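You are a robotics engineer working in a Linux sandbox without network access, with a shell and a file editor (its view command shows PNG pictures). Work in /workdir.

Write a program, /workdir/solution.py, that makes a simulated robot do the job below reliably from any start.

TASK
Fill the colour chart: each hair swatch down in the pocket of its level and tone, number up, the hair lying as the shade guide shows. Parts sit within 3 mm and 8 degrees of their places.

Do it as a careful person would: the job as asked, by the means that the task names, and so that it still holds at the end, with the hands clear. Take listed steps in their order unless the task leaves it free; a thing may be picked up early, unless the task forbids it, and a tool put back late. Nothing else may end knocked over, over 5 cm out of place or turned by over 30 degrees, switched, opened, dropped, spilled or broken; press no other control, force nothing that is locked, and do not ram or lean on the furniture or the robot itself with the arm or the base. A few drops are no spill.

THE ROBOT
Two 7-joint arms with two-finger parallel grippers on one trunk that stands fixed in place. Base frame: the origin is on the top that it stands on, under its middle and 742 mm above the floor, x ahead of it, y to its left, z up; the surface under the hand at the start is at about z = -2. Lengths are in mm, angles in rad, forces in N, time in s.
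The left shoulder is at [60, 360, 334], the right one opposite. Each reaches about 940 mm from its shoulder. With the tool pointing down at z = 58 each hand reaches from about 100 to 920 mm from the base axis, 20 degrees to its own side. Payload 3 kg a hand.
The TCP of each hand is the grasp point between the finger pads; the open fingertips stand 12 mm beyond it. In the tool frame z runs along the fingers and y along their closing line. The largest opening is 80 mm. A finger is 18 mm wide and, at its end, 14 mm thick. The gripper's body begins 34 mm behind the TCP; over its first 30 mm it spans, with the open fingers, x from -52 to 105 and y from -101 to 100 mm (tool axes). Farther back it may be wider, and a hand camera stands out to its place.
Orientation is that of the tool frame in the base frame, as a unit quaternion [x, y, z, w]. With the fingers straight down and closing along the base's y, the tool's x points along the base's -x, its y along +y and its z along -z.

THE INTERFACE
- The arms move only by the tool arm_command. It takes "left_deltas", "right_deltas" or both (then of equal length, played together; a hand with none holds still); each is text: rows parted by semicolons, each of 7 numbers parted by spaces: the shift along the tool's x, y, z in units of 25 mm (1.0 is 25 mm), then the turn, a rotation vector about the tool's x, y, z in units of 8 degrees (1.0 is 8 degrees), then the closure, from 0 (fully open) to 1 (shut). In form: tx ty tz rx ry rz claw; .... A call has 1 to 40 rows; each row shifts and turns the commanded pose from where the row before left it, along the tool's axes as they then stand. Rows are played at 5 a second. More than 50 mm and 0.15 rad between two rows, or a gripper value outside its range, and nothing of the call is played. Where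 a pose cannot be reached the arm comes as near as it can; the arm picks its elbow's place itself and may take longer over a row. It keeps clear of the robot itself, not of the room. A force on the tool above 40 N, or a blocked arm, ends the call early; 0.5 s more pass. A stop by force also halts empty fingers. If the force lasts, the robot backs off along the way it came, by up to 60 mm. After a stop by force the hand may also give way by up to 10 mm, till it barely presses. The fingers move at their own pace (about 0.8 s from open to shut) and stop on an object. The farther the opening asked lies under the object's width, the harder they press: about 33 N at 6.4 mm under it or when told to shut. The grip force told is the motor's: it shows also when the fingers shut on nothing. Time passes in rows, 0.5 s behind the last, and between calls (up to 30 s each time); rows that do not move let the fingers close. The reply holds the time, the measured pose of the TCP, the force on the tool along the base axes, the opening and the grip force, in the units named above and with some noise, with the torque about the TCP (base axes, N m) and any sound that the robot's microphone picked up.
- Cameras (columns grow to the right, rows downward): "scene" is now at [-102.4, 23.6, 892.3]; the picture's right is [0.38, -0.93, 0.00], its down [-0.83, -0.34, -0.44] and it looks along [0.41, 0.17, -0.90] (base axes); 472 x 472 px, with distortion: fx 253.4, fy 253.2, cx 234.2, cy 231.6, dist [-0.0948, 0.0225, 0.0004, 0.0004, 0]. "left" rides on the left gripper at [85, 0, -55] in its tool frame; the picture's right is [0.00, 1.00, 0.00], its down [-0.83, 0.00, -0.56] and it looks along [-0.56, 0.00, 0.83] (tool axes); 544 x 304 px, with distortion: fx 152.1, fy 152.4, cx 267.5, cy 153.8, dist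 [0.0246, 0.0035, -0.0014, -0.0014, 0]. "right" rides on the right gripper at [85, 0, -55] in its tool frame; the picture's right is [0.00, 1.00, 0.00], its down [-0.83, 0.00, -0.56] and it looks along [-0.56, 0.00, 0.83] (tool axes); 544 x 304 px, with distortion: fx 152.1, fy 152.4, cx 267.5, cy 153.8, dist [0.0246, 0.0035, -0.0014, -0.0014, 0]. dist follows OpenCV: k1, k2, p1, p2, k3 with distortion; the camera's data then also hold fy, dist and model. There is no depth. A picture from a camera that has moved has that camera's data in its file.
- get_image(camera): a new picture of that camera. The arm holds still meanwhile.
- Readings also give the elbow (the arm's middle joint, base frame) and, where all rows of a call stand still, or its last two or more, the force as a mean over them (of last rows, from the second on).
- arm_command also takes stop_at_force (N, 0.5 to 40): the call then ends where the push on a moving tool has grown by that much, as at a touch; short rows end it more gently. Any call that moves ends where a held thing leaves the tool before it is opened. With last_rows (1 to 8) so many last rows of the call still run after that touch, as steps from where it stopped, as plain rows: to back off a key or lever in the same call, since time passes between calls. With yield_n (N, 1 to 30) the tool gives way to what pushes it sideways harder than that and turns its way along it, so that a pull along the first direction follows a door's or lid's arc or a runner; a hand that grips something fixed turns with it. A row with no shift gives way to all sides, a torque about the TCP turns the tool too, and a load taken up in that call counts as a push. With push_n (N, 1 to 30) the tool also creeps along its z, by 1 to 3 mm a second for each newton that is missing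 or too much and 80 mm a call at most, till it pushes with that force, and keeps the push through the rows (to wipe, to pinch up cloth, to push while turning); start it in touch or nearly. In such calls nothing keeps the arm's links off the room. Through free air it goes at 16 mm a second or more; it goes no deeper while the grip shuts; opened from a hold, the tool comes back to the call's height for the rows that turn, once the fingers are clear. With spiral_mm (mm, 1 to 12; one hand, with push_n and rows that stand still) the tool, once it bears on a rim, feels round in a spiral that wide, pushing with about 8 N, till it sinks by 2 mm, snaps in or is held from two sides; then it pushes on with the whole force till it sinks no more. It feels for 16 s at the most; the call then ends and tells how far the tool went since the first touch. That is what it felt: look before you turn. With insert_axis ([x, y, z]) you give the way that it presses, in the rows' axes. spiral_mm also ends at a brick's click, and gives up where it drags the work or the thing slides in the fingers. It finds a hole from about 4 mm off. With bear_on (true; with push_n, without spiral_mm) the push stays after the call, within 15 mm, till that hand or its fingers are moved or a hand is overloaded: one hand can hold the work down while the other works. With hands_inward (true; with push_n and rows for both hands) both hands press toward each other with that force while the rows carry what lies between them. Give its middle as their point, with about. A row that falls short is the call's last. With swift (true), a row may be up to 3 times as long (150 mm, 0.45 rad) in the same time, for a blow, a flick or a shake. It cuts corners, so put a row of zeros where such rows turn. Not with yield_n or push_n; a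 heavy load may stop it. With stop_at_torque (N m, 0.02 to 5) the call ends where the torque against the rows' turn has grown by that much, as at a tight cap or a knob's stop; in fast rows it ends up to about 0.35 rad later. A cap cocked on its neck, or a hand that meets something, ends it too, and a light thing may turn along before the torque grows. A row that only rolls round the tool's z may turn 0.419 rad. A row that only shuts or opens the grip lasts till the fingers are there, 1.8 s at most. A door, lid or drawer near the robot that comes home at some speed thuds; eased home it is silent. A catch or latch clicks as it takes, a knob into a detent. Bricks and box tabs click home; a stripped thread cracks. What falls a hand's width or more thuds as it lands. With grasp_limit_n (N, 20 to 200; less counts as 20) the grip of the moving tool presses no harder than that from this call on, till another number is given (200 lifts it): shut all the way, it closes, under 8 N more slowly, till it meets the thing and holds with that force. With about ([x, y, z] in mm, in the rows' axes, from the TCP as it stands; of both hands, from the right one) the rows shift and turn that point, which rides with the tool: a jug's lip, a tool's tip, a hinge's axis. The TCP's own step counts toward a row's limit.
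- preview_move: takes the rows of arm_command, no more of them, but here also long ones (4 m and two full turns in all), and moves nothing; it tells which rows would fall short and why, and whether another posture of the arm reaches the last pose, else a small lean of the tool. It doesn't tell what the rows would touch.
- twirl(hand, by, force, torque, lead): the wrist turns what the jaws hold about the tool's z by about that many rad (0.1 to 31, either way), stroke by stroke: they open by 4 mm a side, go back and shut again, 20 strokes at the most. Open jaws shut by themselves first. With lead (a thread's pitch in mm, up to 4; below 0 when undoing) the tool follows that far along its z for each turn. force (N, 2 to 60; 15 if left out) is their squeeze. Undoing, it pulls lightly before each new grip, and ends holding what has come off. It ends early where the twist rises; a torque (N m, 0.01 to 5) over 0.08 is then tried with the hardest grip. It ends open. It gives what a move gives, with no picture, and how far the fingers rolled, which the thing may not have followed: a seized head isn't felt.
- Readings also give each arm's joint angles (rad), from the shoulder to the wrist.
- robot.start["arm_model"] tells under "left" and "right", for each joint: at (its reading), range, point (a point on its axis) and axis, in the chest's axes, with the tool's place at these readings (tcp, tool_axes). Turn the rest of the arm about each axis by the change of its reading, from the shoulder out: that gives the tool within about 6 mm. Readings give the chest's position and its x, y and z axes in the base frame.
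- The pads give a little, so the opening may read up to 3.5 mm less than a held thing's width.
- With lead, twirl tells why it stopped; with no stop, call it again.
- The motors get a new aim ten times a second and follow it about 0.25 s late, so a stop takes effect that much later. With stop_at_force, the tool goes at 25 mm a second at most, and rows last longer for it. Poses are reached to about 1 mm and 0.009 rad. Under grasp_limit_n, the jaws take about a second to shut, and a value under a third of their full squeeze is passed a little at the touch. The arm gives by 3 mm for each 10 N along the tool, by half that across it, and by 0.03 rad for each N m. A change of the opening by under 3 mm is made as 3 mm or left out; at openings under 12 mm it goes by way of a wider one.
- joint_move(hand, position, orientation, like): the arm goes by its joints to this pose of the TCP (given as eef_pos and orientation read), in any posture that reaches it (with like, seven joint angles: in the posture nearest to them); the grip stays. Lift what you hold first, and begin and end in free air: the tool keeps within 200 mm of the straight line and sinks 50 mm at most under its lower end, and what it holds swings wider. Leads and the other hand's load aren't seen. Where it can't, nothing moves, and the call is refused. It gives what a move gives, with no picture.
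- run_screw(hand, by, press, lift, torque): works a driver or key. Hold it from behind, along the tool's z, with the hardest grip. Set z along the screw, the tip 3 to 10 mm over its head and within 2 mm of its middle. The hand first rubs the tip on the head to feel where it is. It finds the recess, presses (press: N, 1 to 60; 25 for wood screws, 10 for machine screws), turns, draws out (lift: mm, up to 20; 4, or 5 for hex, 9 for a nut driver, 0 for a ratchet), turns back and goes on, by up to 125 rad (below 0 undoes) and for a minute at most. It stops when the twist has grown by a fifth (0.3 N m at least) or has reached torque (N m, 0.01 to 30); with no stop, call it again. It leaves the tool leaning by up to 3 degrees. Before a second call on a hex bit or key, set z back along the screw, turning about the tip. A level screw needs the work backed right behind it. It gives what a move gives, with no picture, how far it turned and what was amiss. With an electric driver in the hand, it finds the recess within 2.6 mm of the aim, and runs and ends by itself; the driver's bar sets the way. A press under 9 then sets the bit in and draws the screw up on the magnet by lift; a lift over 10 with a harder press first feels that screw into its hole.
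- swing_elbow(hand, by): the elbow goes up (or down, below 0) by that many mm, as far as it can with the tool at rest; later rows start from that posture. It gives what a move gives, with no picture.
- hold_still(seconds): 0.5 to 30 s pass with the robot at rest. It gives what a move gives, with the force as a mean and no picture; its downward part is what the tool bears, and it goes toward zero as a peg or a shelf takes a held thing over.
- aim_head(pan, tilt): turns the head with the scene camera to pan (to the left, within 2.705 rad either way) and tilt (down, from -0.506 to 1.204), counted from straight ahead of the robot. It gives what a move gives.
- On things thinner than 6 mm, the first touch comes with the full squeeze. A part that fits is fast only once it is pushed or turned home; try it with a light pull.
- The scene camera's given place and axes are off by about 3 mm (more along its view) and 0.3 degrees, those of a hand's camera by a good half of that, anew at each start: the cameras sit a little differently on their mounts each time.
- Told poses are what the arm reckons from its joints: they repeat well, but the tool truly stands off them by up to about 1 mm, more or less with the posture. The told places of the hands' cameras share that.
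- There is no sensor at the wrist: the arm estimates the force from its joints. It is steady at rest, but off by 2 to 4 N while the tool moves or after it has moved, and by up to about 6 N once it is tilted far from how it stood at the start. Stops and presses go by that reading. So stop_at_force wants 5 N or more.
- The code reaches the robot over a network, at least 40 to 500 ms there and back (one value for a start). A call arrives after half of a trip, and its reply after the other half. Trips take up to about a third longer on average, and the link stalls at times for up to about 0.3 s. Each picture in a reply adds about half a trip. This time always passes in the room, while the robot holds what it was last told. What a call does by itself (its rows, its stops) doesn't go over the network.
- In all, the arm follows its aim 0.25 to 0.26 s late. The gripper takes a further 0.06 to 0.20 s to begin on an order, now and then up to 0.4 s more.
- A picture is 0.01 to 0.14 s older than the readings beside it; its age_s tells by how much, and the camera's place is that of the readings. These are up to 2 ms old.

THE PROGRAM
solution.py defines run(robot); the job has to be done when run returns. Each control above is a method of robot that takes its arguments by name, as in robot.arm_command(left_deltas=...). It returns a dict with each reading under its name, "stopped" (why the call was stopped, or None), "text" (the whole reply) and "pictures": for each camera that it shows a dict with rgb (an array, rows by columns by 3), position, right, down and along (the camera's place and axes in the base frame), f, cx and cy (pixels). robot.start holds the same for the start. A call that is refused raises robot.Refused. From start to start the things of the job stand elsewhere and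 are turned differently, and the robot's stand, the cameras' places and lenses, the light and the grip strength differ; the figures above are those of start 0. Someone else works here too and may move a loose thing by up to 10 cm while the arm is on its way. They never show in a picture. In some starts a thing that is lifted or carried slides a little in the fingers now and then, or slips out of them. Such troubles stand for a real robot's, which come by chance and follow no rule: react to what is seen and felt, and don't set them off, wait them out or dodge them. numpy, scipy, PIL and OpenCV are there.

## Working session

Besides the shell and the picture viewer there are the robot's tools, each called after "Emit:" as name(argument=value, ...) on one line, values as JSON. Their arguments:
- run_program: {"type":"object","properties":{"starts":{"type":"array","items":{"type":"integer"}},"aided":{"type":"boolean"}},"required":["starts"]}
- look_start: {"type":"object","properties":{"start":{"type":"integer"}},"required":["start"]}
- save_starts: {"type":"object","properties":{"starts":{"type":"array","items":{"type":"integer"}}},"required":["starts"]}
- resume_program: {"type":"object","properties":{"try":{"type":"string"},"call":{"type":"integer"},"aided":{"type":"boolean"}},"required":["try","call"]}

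Start 0 reads:
clock: 0.0
left_eef_pos: [423.9, 451.9, 344.5]
left_orientation: [-0.001, 1.0, 0.0, -0.001]
left_ft_force: [0.0, 0.0, 0.0]
left_wrist_torque: [0.0, 0.0, 0.0]
left_gripper_width: 80.0
left_gripper_force: 0.1
left_joint angles: [-0.239, -0.546, -0.007, 2.573, -0.003, 1.115, -0.243]
left_elbow: [-31.1, 338.0, 647.1]
right_eef_pos: [609.1, 10.4, 310.6]
right_orientation: [0.0, 1.0, 0.0, 0.0]
right_ft_force: [0.0, 0.0, 0.0]
right_wrist_torque: [0.0, 0.0, 0.0]
right_gripper_width: 80.0
right_gripper_force: 0.2
right_joint angles: [0.545, 0.367, 0.058, 1.625, -0.023, 1.15, 0.607]
right_elbow: [220.0, -256.9, 599.0]
chest position: [-0.1, -0.1, 334.0]
chest axes: [[1.0, 0.0003, 0.0], [-0.0003, 1.0, 0.0], [0.0, 0.0, 1.0]]
head pan, tilt: [0.389, 1.112]
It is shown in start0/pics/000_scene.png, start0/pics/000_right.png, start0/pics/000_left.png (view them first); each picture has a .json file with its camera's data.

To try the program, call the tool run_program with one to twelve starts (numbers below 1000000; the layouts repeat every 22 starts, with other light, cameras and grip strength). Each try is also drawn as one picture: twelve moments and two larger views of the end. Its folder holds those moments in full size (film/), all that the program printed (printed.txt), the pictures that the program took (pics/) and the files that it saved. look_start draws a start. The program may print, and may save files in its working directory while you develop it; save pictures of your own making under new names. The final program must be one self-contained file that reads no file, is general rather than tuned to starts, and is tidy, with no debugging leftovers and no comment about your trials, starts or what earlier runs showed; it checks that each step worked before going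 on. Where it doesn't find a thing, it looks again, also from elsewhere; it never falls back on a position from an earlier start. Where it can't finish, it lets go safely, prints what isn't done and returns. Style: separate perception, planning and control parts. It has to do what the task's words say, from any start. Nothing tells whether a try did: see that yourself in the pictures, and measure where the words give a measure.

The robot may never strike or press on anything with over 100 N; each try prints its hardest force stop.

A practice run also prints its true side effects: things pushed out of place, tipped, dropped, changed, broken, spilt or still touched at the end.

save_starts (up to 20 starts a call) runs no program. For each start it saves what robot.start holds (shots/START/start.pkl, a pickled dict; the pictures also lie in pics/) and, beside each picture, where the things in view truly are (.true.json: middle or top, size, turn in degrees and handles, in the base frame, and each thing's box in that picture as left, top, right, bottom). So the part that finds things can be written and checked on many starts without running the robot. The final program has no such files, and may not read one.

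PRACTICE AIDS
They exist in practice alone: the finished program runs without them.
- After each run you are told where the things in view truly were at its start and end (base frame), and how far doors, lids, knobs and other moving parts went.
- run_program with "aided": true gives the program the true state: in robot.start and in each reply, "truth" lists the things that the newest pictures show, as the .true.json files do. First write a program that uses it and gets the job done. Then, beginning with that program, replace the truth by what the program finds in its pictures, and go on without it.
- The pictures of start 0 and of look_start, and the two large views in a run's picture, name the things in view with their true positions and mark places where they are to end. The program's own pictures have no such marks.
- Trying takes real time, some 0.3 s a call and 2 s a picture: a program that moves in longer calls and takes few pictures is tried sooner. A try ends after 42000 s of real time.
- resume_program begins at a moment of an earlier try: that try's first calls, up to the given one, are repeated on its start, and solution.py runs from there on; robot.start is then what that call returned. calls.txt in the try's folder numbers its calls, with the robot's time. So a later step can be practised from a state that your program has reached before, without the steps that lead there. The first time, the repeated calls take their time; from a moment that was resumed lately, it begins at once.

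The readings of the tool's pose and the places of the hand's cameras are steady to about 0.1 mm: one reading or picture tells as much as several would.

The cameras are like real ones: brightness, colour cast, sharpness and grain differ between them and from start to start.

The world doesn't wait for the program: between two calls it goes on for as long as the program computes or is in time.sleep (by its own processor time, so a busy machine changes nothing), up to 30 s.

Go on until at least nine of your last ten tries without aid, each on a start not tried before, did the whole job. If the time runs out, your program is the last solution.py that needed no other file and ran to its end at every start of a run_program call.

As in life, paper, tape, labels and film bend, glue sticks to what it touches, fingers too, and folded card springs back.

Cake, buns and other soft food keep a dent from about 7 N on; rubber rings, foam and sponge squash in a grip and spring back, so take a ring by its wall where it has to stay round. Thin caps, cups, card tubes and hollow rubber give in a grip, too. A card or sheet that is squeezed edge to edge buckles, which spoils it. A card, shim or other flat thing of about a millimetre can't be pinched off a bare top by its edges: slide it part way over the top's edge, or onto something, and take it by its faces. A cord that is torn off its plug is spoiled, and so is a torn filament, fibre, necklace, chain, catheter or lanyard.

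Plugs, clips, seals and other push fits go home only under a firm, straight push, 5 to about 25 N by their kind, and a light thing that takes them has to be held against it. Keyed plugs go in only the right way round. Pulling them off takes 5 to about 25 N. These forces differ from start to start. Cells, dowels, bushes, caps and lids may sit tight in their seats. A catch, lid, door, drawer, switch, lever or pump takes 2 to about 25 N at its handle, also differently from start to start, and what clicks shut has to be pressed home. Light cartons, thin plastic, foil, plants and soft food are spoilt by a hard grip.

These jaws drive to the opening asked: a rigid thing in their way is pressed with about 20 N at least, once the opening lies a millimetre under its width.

```bash
cd /workdir; ls -laR . | head -50; cat start0/pics/*.json; nproc; python3 -c "import cv2, numpy, scipy; print(cv2.__version__, numpy.__version__, scipy.__version__)"
```

```text
.:
total 16
drwxr-xr-x  4 agent agent 4096 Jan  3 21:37 .
drwxr-xr-x 22 root  root  4096 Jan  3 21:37 ..
drwxr-xr-x  2 agent agent 4096 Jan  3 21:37 pics
drwxr-xr-x  3 agent agent 4096 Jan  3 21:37 start0

./pics:
total 8
drwxr-xr-x 2 agent agent 4096 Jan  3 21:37 .
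drwxr-xr-x 4 agent agent 4096 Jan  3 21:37 ..

./start0:
total 12
drwxr-xr-x 3 agent agent 4096 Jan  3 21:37 .
drwxr-xr-x 4 agent agent 4096 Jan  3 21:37 ..
drwxr-xr-x 2 agent agent 4096 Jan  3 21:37 pics

./start0/pics:
total 808
drwxr-xr-x 2 agent agent   4096 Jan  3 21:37 .
drwxr-xr-x 3 agent agent   4096 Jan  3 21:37 ..
-rw-r--r-- 1 agent agent    270 Jan  1  1970 000_left.json
-rw-r--r-- 1 agent agent 221921 Jan  1  1970 000_left.png
-rw-r--r-- 1 agent agent    271 Jan  1  1970 000_right.json
-rw-r--r-- 1 agent agent 217829 Jan  1  1970 000_right.png
-rw-r--r-- 1 agent agent    272 Jan  1  1970 000_scene.json
-rw-r--r-- 1 agent agent 359292 Jan  1  1970 000_scene.png
{"position": [338.9, 450.9, 400.5], "right": [-0.002, 1.0, -0.0016], "down": [0.8278, 0.0025, 0.561], "along": [0.561, -0.0002, -0.8278], "f": 152.1, "cx": 267.5, "cy": 153.8, "fy": 152.4, "dist": [0.0246, 0.0035, -0.0014, -0.0014, 0], "model": "radial", "age_s": 0.024}{"position": [523.6, 11.0, 366.5], "right": [-0.0009, 1.0, -0.0019], "down": [0.8272, 0.002, 0.5619], "along": [0.5619, -0.0011, -0.8272], "f": 152.1, "cx": 267.5, "cy": 153.8, "fy": 152.4, "dist": [0.0246, 0.0035, -0.0014, -0.0014, 0], "model": "radial", "age_s": 0.043}{"position": [-102.4, 23.6, 892.3], "right": [0.3797, -0.9251, 0.0], "down": [-0.8296, -0.3405, -0.4425], "along": [0.4094, 0.168, -0.8968], "f": 253.4, "cx": 234.2, "cy": 231.6, "fy": 253.2, "dist": [-0.0948, 0.0225, 0.0004, 0.0004, 0], "model": "radial", "age_s": 0.035}2
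4.12.0 2.3.5 1.16.1
```

View /workdir/start0/pics/000_scene.png

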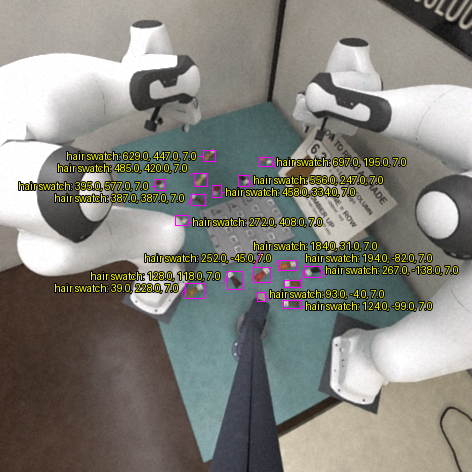

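View /workdir/start0/pics/000_right.png

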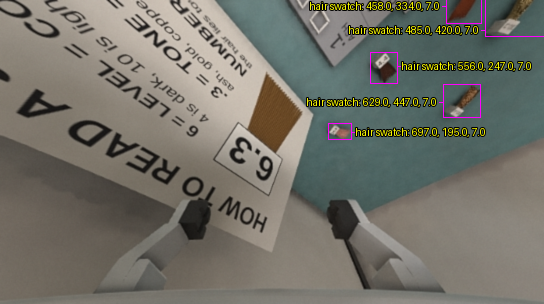

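View /workdir/start0/pics/000_left.png

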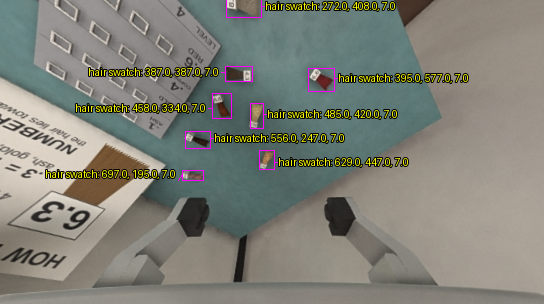

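Emit:
save_starts(starts=[0,1,2,3,4,5,6,7,8,9,10])

```text
shots/0: start.pkl, pics/000_scene.true.json, pics/000_right.true.json, pics/000_left.true.json
shots/1: start.pkl, pics/000_scene.true.json, pics/000_right.true.json, pics/000_left.true.json
shots/2: start.pkl, pics/000_scene.true.json, pics/000_right.true.json, pics/000_left.true.json
shots/3: start.pkl, pics/000_scene.true.json, pics/000_right.true.json, pics/000_left.true.json
shots/4: start.pkl, pics/000_scene.true.json, pics/000_right.true.json, pics/000_left.true.json
shots/5: start.pkl, pics/000_scene.true.json, pics/000_right.true.json, pics/000_left.true.json
shots/6: start.pkl, pics/000_scene.true.json, pics/000_right.true.json, pics/000_left.true.json
shots/7: start.pkl, pics/000_scene.true.json, pics/000_right.true.json, pics/000_left.true.json
shots/8: start.pkl, pics/000_scene.true.json, pics/000_right.true.json, pics/000_left.true.json
shots/9: start.pkl, pics/000_scene.true.json, pics/000_right.true.json, pics/000_left.true.json
shots/10: start.pkl, pics/000_scene.true.json, pics/000_right.true.json, pics/000_left.true.json
```

Emit:
look_start(start=0)

```text
clock: 0.0
left_eef_pos: [423.9, 451.9, 344.5]
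left_orientation: [-0.001, 1.0, 0.0, -0.001]
left_ft_force: [0.0, 0.0, 0.0]
left_wrist_torque: [0.0, 0.0, 0.0]
left_gripper_width: 80.0
left_gripper_force: 0.1
left_joint angles: [-0.239, -0.546, -0.007, 2.573, -0.003, 1.115, -0.243]
left_elbow: [-31.1, 338.0, 647.1]
right_eef_pos: [609.1, 10.4, 310.6]
right_orientation: [0.0, 1.0, 0.0, 0.0]
right_ft_force: [0.0, 0.0, 0.0]
right_wrist_torque: [0.0, 0.0, 0.0]
right_gripper_width: 80.0
right_gripper_force: 0.2
right_joint angles: [0.545, 0.367, 0.058, 1.625, -0.023, 1.15, 0.607]
right_elbow: [220.0, -256.9, 599.0]
chest position: [-0.1, -0.1, 334.0]
chest axes: [[1.0, 0.0003, 0.0], [-0.0003, 1.0, 0.0], [0.0, 0.0, 1.0]]
head pan, tilt: [0.389, 1.112]
pictures: runs/002_start0/pics/000_scene.png, runs/002_start0/pics/000_right.png, runs/002_start0/pics/000_left.png
```

```bash
cd /workdir; ls -R shots/0 runs; cat shots/0/pics/000_scene.true.json; echo; python3 -c "
import pickle
s=pickle.load(open('shots/0/start.pkl','rb'))
for k,v in s.items():
    if k=='pictures':
        for c,p in v.items(): print(c,{a:(b if a!='rgb' else b.shape) for a,b in p.items()})
    else: print(k,repr(v))
"
```

```text
runs:
002_start0

runs/002_start0:
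pics

runs/002_start0/pics:
000_left.json
000_left.png
000_right.json
000_right.png
000_scene.json
000_scene.png

shots/0:
pics
start.pkl

shots/0/pics:
000_left.json
000_left.png
000_left.true.json
000_right.json
000_right.png
000_right.true.json
000_scene.json
000_scene.png
000_scene.true.json
{"time_s": 0.0, "things": [{"name": "hair swatch", "centre": [267.0, -138.0, 7.0], "size": [25.0, 56.0, 18.0], "yaw": 44.0, "tilt": 0, "foot_top_z": [-2.0, 16.0], "box": [304, 266, 321, 277]}, {"name": "hair swatch", "centre": [124.0, -99.0, 7.0], "size": [25.0, 56.0, 18.0], "yaw": 20.0, "tilt": 0, "foot_top_z": [-2.0, 16.0], "box": [283, 300, 301, 308]}, {"name": "hair swatch", "centre": [272.0, 408.0, 7.0], "size": [25.0, 56.0, 18.0], "yaw": 174.0, "tilt": 0, "foot_top_z": [-2.0, 16.0], "box": [175, 215, 188, 225]}, {"name": "hair swatch", "centre": [93.0, -4.0, 7.0], "size": [25.0, 56.0, 18.0], "yaw": 123.0, "tilt": 0, "foot_top_z": [-2.0, 16.0], "box": [257, 292, 265, 301]}, {"name": "hair swatch", "centre": [387.0, 387.0, 7.0], "size": [25.0, 56.0, 18.0], "yaw": -3.0, "tilt": 0, "foot_top_z": [-2.0, 16.0], "box": [191, 194, 205, 205]}, {"name": "hair swatch", "centre": [194.0, -82.0, 7.0], "size": [25.0, 56.0, 18.0], "yaw": 23.0, "tilt": 0, "foot_top_z": [-2.0, 16.0], "box": [284, 280, 301, 287]}, {"name": "hair swatch", "centre": [39.0, 228.0, 7.0], "size": [25.0, 56.0, 18.0], "yaw": -127.0, "tilt": 0, "foot_top_z": [-2.0, 16.0], "box": [185, 283, 204, 298]}, {"name": "hair swatch", "centre": [485.0, 420.0, 7.0], "size": [25.0, 56.0, 18.0], "yaw": -104.0, "tilt": 0, "foot_top_z": [-2.0, 16.0], "box": [194, 173, 207, 186]}, {"name": "hair swatch", "centre": [556.0, 247.0, 7.0], "size": [25.0, 56.0, 18.0], "yaw": 142.0, "tilt": 0, "foot_top_z": [-2.0, 16.0], "box": [238, 175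, 249, 186]}, {"name": "hair swatch", "centre": [458.0, 334.0, 7.0], "size": [25.0, 56.0, 18.0], "yaw": 101.0, "tilt": 0, "foot_top_z": [-2.0, 16.0], "box": [212, 185, 221, 197]}, {"name": "hair swatch", "centre": [252.0, -45.0, 7.0], "size": [25.0, 56.0, 18.0], "yaw": -148.0, "tilt": 0, "foot_top_z": [-2.0, 16.0], "box": [278, 260, 296, 270]}, {"name": "hair swatch", "centre": [629.0, 447.0, 7.0], "size": [25.0, 56.0, 18.0], "yaw": -116.0, "tilt": 0, "foot_top_z": [-2.0, 16.0], "box": [203, 150, 215, 161]}, {"name": "hair swatch", "centre": [128.0, 118.0, 7.0], "size": [25.0, 56.0, 18.0], "yaw": -27.0, "tilt": 0, "foot_top_z": [-2.0, 16.0], "box": [227, 271, 242, 289]}, {"name": "hair swatch", "centre": [395.0, 577.0, 7.0], "size": [25.0, 56.0, 18.0], "yaw": 150.0, "tilt": 0, "foot_top_z": [-2.0, 16.0], "box": [155, 179, 165, 190]}, {"name": "hair swatch", "centre": [184.0, 31.0, 7.0], "size": [25.0, 56.0, 18.0], "yaw": -117.0, "tilt": 0, "foot_top_z": [-2.0, 16.0], "box": [253, 267, 270, 282]}, {"name": "hair swatch", "centre": [697.0, 195.0, 7.0], "size": [25.0, 56.0, 18.0], "yaw": 155.0, "tilt": 0, "foot_top_z": [-2.0, 16.0], "box": [259, 157, 272, 166]}]}
stopped None
text 'clock: 0.0\nleft_eef_pos: [423.9, 451.9, 344.5]\nleft_orientation: [-0.001, 1.0, 0.0, -0.001]\nleft_ft_force: [0.0, 0.0, 0.0]\nleft_wrist_torque: [0.0, 0.0, 0.0]\nleft_gripper_width: 80.0\nleft_gripper_force: 0.1\nleft_joint angles: [-0.239, -0.546, -0.007, 2.573, -0.003, 1.115, -0.243]\nleft_elbow: [-31.1, 338.0, 647.1]\nright_eef_pos: [609.1, 10.4, 310.6]\nright_orientation: [0.0, 1.0, 0.0, 0.0]\nright_ft_force: [0.0, 0.0, 0.0]\nright_wrist_torque: [0.0, 0.0, 0.0]\nright_gripper_width: 80.0\nright_gripper_force: 0.2\nright_joint angles: [0.545, 0.367, 0.058, 1.625, -0.023, 1.15, 0.607]\nright_elbow: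 [220.0, -256.9, 599.0]\nchest position: [-0.1, -0.1, 334.0]\nchest axes: [[1.0, 0.0003, 0.0], [-0.0003, 1.0, 0.0], [0.0, 0.0, 1.0]]\nhead pan, tilt: [0.389, 1.112]'
clock 0.0
left_eef_pos [423.9, 451.9, 344.5]
left_orientation [-0.001, 1.0, 0.0, -0.001]
left_ft_force [0.0, 0.0, 0.0]
left_wrist_torque [0.0, 0.0, 0.0]
left_gripper_width 80.0
left_gripper_force 0.1
left_joint angles [-0.239, -0.546, -0.007, 2.573, -0.003, 1.115, -0.243]
left_elbow [-31.1, 338.0, 647.1]
right_eef_pos [609.1, 10.4, 310.6]
right_orientation [0.0, 1.0, 0.0, 0.0]
right_ft_force [0.0, 0.0, 0.0]
right_wrist_torque [0.0, 0.0, 0.0]
right_gripper_width 80.0
right_gripper_force 0.2
right_joint angles [0.545, 0.367, 0.058, 1.625, -0.023, 1.15, 0.607]
right_elbow [220.0, -256.9, 599.0]
chest position [-0.1, -0.1, 334.0]
chest axes [[1.0, 0.0003, 0.0], [-0.0003, 1.0, 0.0], [0.0, 0.0, 1.0]]
head pan, tilt [0.389, 1.112]
scene {'position': array([-102.4,   23.6,  892.3]), 'right': array([ 0.3797, -0.9251,  0.    ]), 'down': array([-0.8296, -0.3405, -0.4425]), 'along': array([ 0.4094,  0.168 , -0.8968]), 'f': 253.4, 'cx': 234.2, 'cy': 231.6, 'fy': 253.2, 'dist': array([-0.0948,  0.0225,  0.0004,  0.0004,  0.    ]), 'model': 'radial', 'age_s': 0.035, 'rgb': (472, 472, 3)}
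right {'position': array([523.6,  11. , 366.5]), 'right': array([-9.0e-04,  1.0e+00, -1.9e-03]), 'down': array([0.8272, 0.002 , 0.5619]), 'along': array([ 0.5619, -0.0011, -0.8272]), 'f': 152.1, 'cx': 267.5, 'cy': 153.8, 'fy': 152.4, 'dist': array([ 0.0246,  0.0035, -0.0014, -0.0014,  0.    ]), 'model': 'radial', 'age_s': 0.043, 'rgb': (304, 544, 3)}
left {'position': array([338.9, 450.9, 400.5]), 'right': array([-0.002 ,  1.    , -0.0016]), 'down': array([0.8278, 0.0025, 0.561 ]), 'along': array([ 5.610e-01, -2.000e-04, -8.278e-01]), 'f': 152.1, 'cx': 267.5, 'cy': 153.8, 'fy': 152.4, 'dist': array([ 0.0246,  0.0035, -0.0014, -0.0014,  0.    ]), 'model': 'radial', 'age_s': 0.024, 'rgb': (304, 544, 3)}
arm_model {'left': {'at': [-0.23876, -0.54576, -0.00716, 2.57314, -0.00436, 1.11509, -0.2419], 'range': [[-2.86234, 2.86234], [-1.72788, 1.72788], [-2.86234, 2.86234], [0.10472, 3.03687], [-2.86234, 2.86234], [-0.57596, 3.12414], [-3.64774, 2.07694]], 'point': [[60.0, 360.0, 0.0], [60.0, 360.0, 0.0], [-99.4, 321.2, 270.1], [-31.0, 338.5, 313.0], [338.8, 430.5, 217.7], [338.8, 430.5, 217.7], [424.1, 451.6, 110.6]], 'axis': [[0.0, 0.0, -1.0], [-0.2365, 0.9716, 0.0], [0.5043, 0.1227, -0.8547], [-0.2424, 0.9702, -0.0037], [-0.8712, -0.216, 0.4409], [-0.2406, 0.9706, 0.0002], [0.001, 0.0001, 1.0]], 'slides': [False, False, False, False, False, False, False], 'tcp': [424.0, 451.6, 10.6], 'tool_axes': [[-1.0, -0.0011, 0.001], [-0.0011, 1.0, -0.0001], [-0.001, -0.0001, -1.0]]}, 'right': {'at': [0.54384, 0.36704, 0.05794, 1.62577, -0.02286, 1.15, 0.6072], 'range': [[-2.86234, 2.86234], [-1.72788, 1.72788], [-2.86234, 2.86234], [0.10472, 3.03687], [-2.86234, 2.86234], [-0.57596, 3.12414], [-3.64774, 2.07694]], 'point': [[60.0, -360.0, 0.0], [60.0, -360.0, 0.0], [157.0, -301.3, 295.0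], [220.3, -257.5, 265.4], [536.9, -39.8, 183.7], [536.9, -39.8, 183.7], [609.1, 10.4, 76.7]], 'axis': [[0.0, 0.0, 1.0], [-0.5174, 0.8558, 0.0], [0.307, 0.1856, 0.9334], [-0.5628, 0.8263, 0.0208], [0.7495, 0.5207, -0.4089], [-0.5706, 0.8212, -0.0001], [-0.0003, -0.0003, -1.0]], 'slides': [False, False, False, False, False, False, False], 'tcp': [609.1, 10.3, -23.3], 'tool_axes': [[-1.0, 0.0, 0.0003], [0.0, 1.0, -0.0003], [-0.0003, -0.0003, -1.0]]}}
```

Emit:
save_starts(starts=[11,12,13,14,15,16,17,18,19,20,21])

```text
shots/11: start.pkl, pics/000_scene.true.json, pics/000_right.true.json, pics/000_left.true.json
shots/12: start.pkl, pics/000_scene.true.json, pics/000_right.true.json, pics/000_left.true.json
shots/13: start.pkl, pics/000_scene.true.json, pics/000_right.true.json, pics/000_left.true.json
shots/14: start.pkl, pics/000_scene.true.json, pics/000_right.true.json, pics/000_left.true.json
shots/15: start.pkl, pics/000_scene.true.json, pics/000_right.true.json, pics/000_left.true.json
shots/16: start.pkl, pics/000_scene.true.json, pics/000_right.true.json, pics/000_left.true.json
shots/17: start.pkl, pics/000_scene.true.json, pics/000_right.true.json, pics/000_left.true.json
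shots/18: start.pkl, pics/000_scene.true.json, pics/000_right.true.json, pics/000_left.true.json
shots/19: start.pkl, pics/000_scene.true.json, pics/000_right.true.json, pics/000_left.true.json
shots/20: start.pkl, pics/000_scene.true.json, pics/000_right.true.json, pics/000_left.true.json
shots/21: start.pkl, pics/000_scene.true.json, pics/000_right.true.json, pics/000_left.true.json
```

```bash
cd /workdir; mkdir -p tmp dev; python3 -c "
import pickle,numpy as np,cv2
ims=[]
for i in range(22):
    s=pickle.load(open(f'shots/{i}/start.pkl','rb'))
    im=s['pictures']['scene']['rgb'][:,:,::-1].copy()
    cv2.putText(im,str(i),(5,25),0,0.9,(0,255,255),2)
    ims.append(im)
    print(i,s['left_eef_pos'],s['right_eef_pos'],s['head pan, tilt'],s['pictures']['scene']['position'],s['chest position'],s['pictures']['left']['f'],s['pictures']['right']['f'],s['pictures']['scene']['f'], s['pictures']['left']['rgb'].shape, s['pictures']['scene']['rgb'].shape)
ims+= [ims[0]*0]*2
for k in range(2):
    cv2.imwrite(f'tmp/sc{k}.png',np.vstack([np.hstack(ims[k*12+r*4:k*12+r*4+4]) for r in range(3)]))
s=pickle.load(open(f'shots/0/start.pkl','rb'))
cv2.imwrite('tmp/a.png',cv2.resize(s['pictures']['scene']['rgb'][100:340,140:400,::-1],None,fx=4,fy=4,interpolation=cv2.INTER_CUBIC))
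cv2.imwrite('tmp/b.png',cv2.resize(np.vstack([s['pictures'][c]['rgb'][::-1,::-1,::-1] for c in ('left','right')]),None,fx=2.5,fy=2.5,interpolation=cv2.INTER_CUBIC))
"
```

```text
0 [423.9, 451.9, 344.5] [609.1, 10.4, 310.6] [0.389, 1.112] [-102.4   23.6  892.3] [-0.1, -0.1, 334.0] 152.1 152.1 253.4 (304, 544, 3) (472, 472, 3)
1 [668.7, 144.6, 278.2] [478.8, -303.9, 319.4] [0.066, 1.141] [-100.     4.1  890.6] [0.1, -0.1, 334.1] 152.1 152.1 266.3 (304, 544, 3) (472, 472, 3)
2 [619.3, 211.8, 262.1] [593.2, -241.6, 249.2] [0.112, 1.11] [-98.    6.8 892.6] [0.1, 0.2, 333.9] 152.1 152.1 229.4 (304, 544, 3) (472, 472, 3)
3 [644.6, 188.8, 244.6] [435.8, -336.2, 265.6] [-0.056, 1.115] [-98.1  -3.4 892.1] [-0.3, -0.0, 334.0] 152.1 152.1 275.5 (304, 544, 3) (472, 472, 3)
4 [519.4, 201.4, 283.8] [441.1, -292.9, 319.1] [0.016, 1.201] [-104.1    0.9  887.2] [0.0, 0.1, 333.8] 152.1 152.1 228.1 (304, 544, 3) (472, 472, 3)
5 [690.2, 116.4, 302.4] [450.2, -303.5, 323.4] [0.065, 1.065] [-94.7   4.2 895.3] [0.0, 0.1, 333.9] 152.1 152.1 214.9 (304, 544, 3) (472, 472, 3)
6 [558.5, -37.8, 276.4] [461.8, -488.1, 313.0] [-0.101, 1.121] [-98.7  -6.2 891.8] [0.0, -0.1, 334.0] 152.1 152.1 267.9 (304, 544, 3) (472, 472, 3)
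7 [510.7, 294.8, 260.1] [609.8, -107.3, 313.1] [0.297, 1.114] [-100.6   18.2  892.3] [-0.0, -0.0, 333.9] 152.1 152.1 256.8 (304, 544, 3) (472, 472, 3)
8 [527.4, 114.8, 308.6] [494.9, -307.0, 257.5] [-0.023, 1.119] [-98.1  -1.4 892. ] [0.1, 0.1, 334.1] 152.1 152.1 216.1 (304, 544, 3) (472, 472, 3)
9 [660.4, 116.4, 270.6] [431.9, -381.9, 283.7] [0.086, 1.103] [-97.3   5.4 893. ] [0.0, -0.2, 333.9] 152.1 152.1 200.4 (304, 544, 3) (472, 472, 3)
10 [650.0, 132.6, 326.8] [455.6, -325.7, 307.7] [0.0, 1.175] [-102.2    0.   888.6] [-0.0, -0.0, 333.9] 152.1 152.1 222.7 (304, 544, 3) (472, 472, 3)
11 [600.0, 77.2, 317.5] [386.1, -454.7, 318.4] [-0.169, 1.119] [-99.1 -10.4 891.9] [-0.1, 0.1, 334.0] 152.1 152.1 230.9 (304, 544, 3) (472, 472, 3)
12 [433.7, 353.9, 344.5] [518.3, -34.6, 285.3] [0.436, 1.058] [-100.2   27.9  895.8] [-0.0, 0.2, 334.2] 152.1 152.1 231.7 (304, 544, 3) (472, 472, 3)
13 [482.0, -55.4, 261.3] [373.9, -427.7, 292.9] [-0.054, 1.14] [-99.7  -3.3 890.7] [0.1, -0.1, 334.0] 152.1 152.1 257.0 (304, 544, 3) (472, 472, 3)
14 [533.3, 408.4, 295.6] [482.9, -46.5, 267.3] [0.284, 1.201] [-106.4   15.6  887.2] [0.0, -0.1, 334.1] 152.1 152.1 269.7 (304, 544, 3) (472, 472, 3)
15 [599.9, 13.1, 260.7] [468.7, -473.1, 268.4] [-0.047, 1.169] [-101.9   -2.8  888.8] [-0.1, 0.2, 333.9] 152.1 152.1 225.8 (304, 544, 3) (472, 472, 3)
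16 [606.1, 245.9, 289.5] [551.9, -257.2, 273.3] [0.183, 1.1] [-97.9  11.5 893.1] [0.1, 0.0, 334.0] 152.1 152.1 275.6 (304, 544, 3) (472, 472, 3)
17 [649.3, 173.5, 251.9] [544.8, -284.5, 234.0] [0.016, 1.117] [-98.1   1.1 892.1] [-0.1, -0.1, 334.0] 152.1 152.1 255.9 (304, 544, 3) (472, 472, 3)
18 [533.8, 268.1, 246.7] [604.2, -249.1, 257.7] [0.244, 1.066] [-96.5  15.9 895.2] [0.0, -0.1, 333.9] 152.1 152.1 279.1 (304, 544, 3) (472, 472, 3)
19 [521.7, 390.8, 315.6] [503.2, -164.9, 336.7] [0.143, 1.14] [-100.3    8.6  890.7] [-0.0, 0.0, 334.0] 152.1 152.1 233.2 (304, 544, 3) (472, 472, 3)
20 [518.7, 28.8, 337.8] [494.8, -454.0, 286.3] [-0.04, 1.126] [-98.8  -2.4 891.6] [0.0, -0.3, 333.9] 152.1 152.1 212.4 (304, 544, 3) (472, 472, 3)
21 [674.2, 29.8, 282.2] [417.7, -417.4, 254.2] [-0.082, 1.045] [-93.5  -5.5 896.7] [-0.1, 0.1, 334.0] 152.1 152.1 205.0 (304, 544, 3) (472, 472, 3)
```

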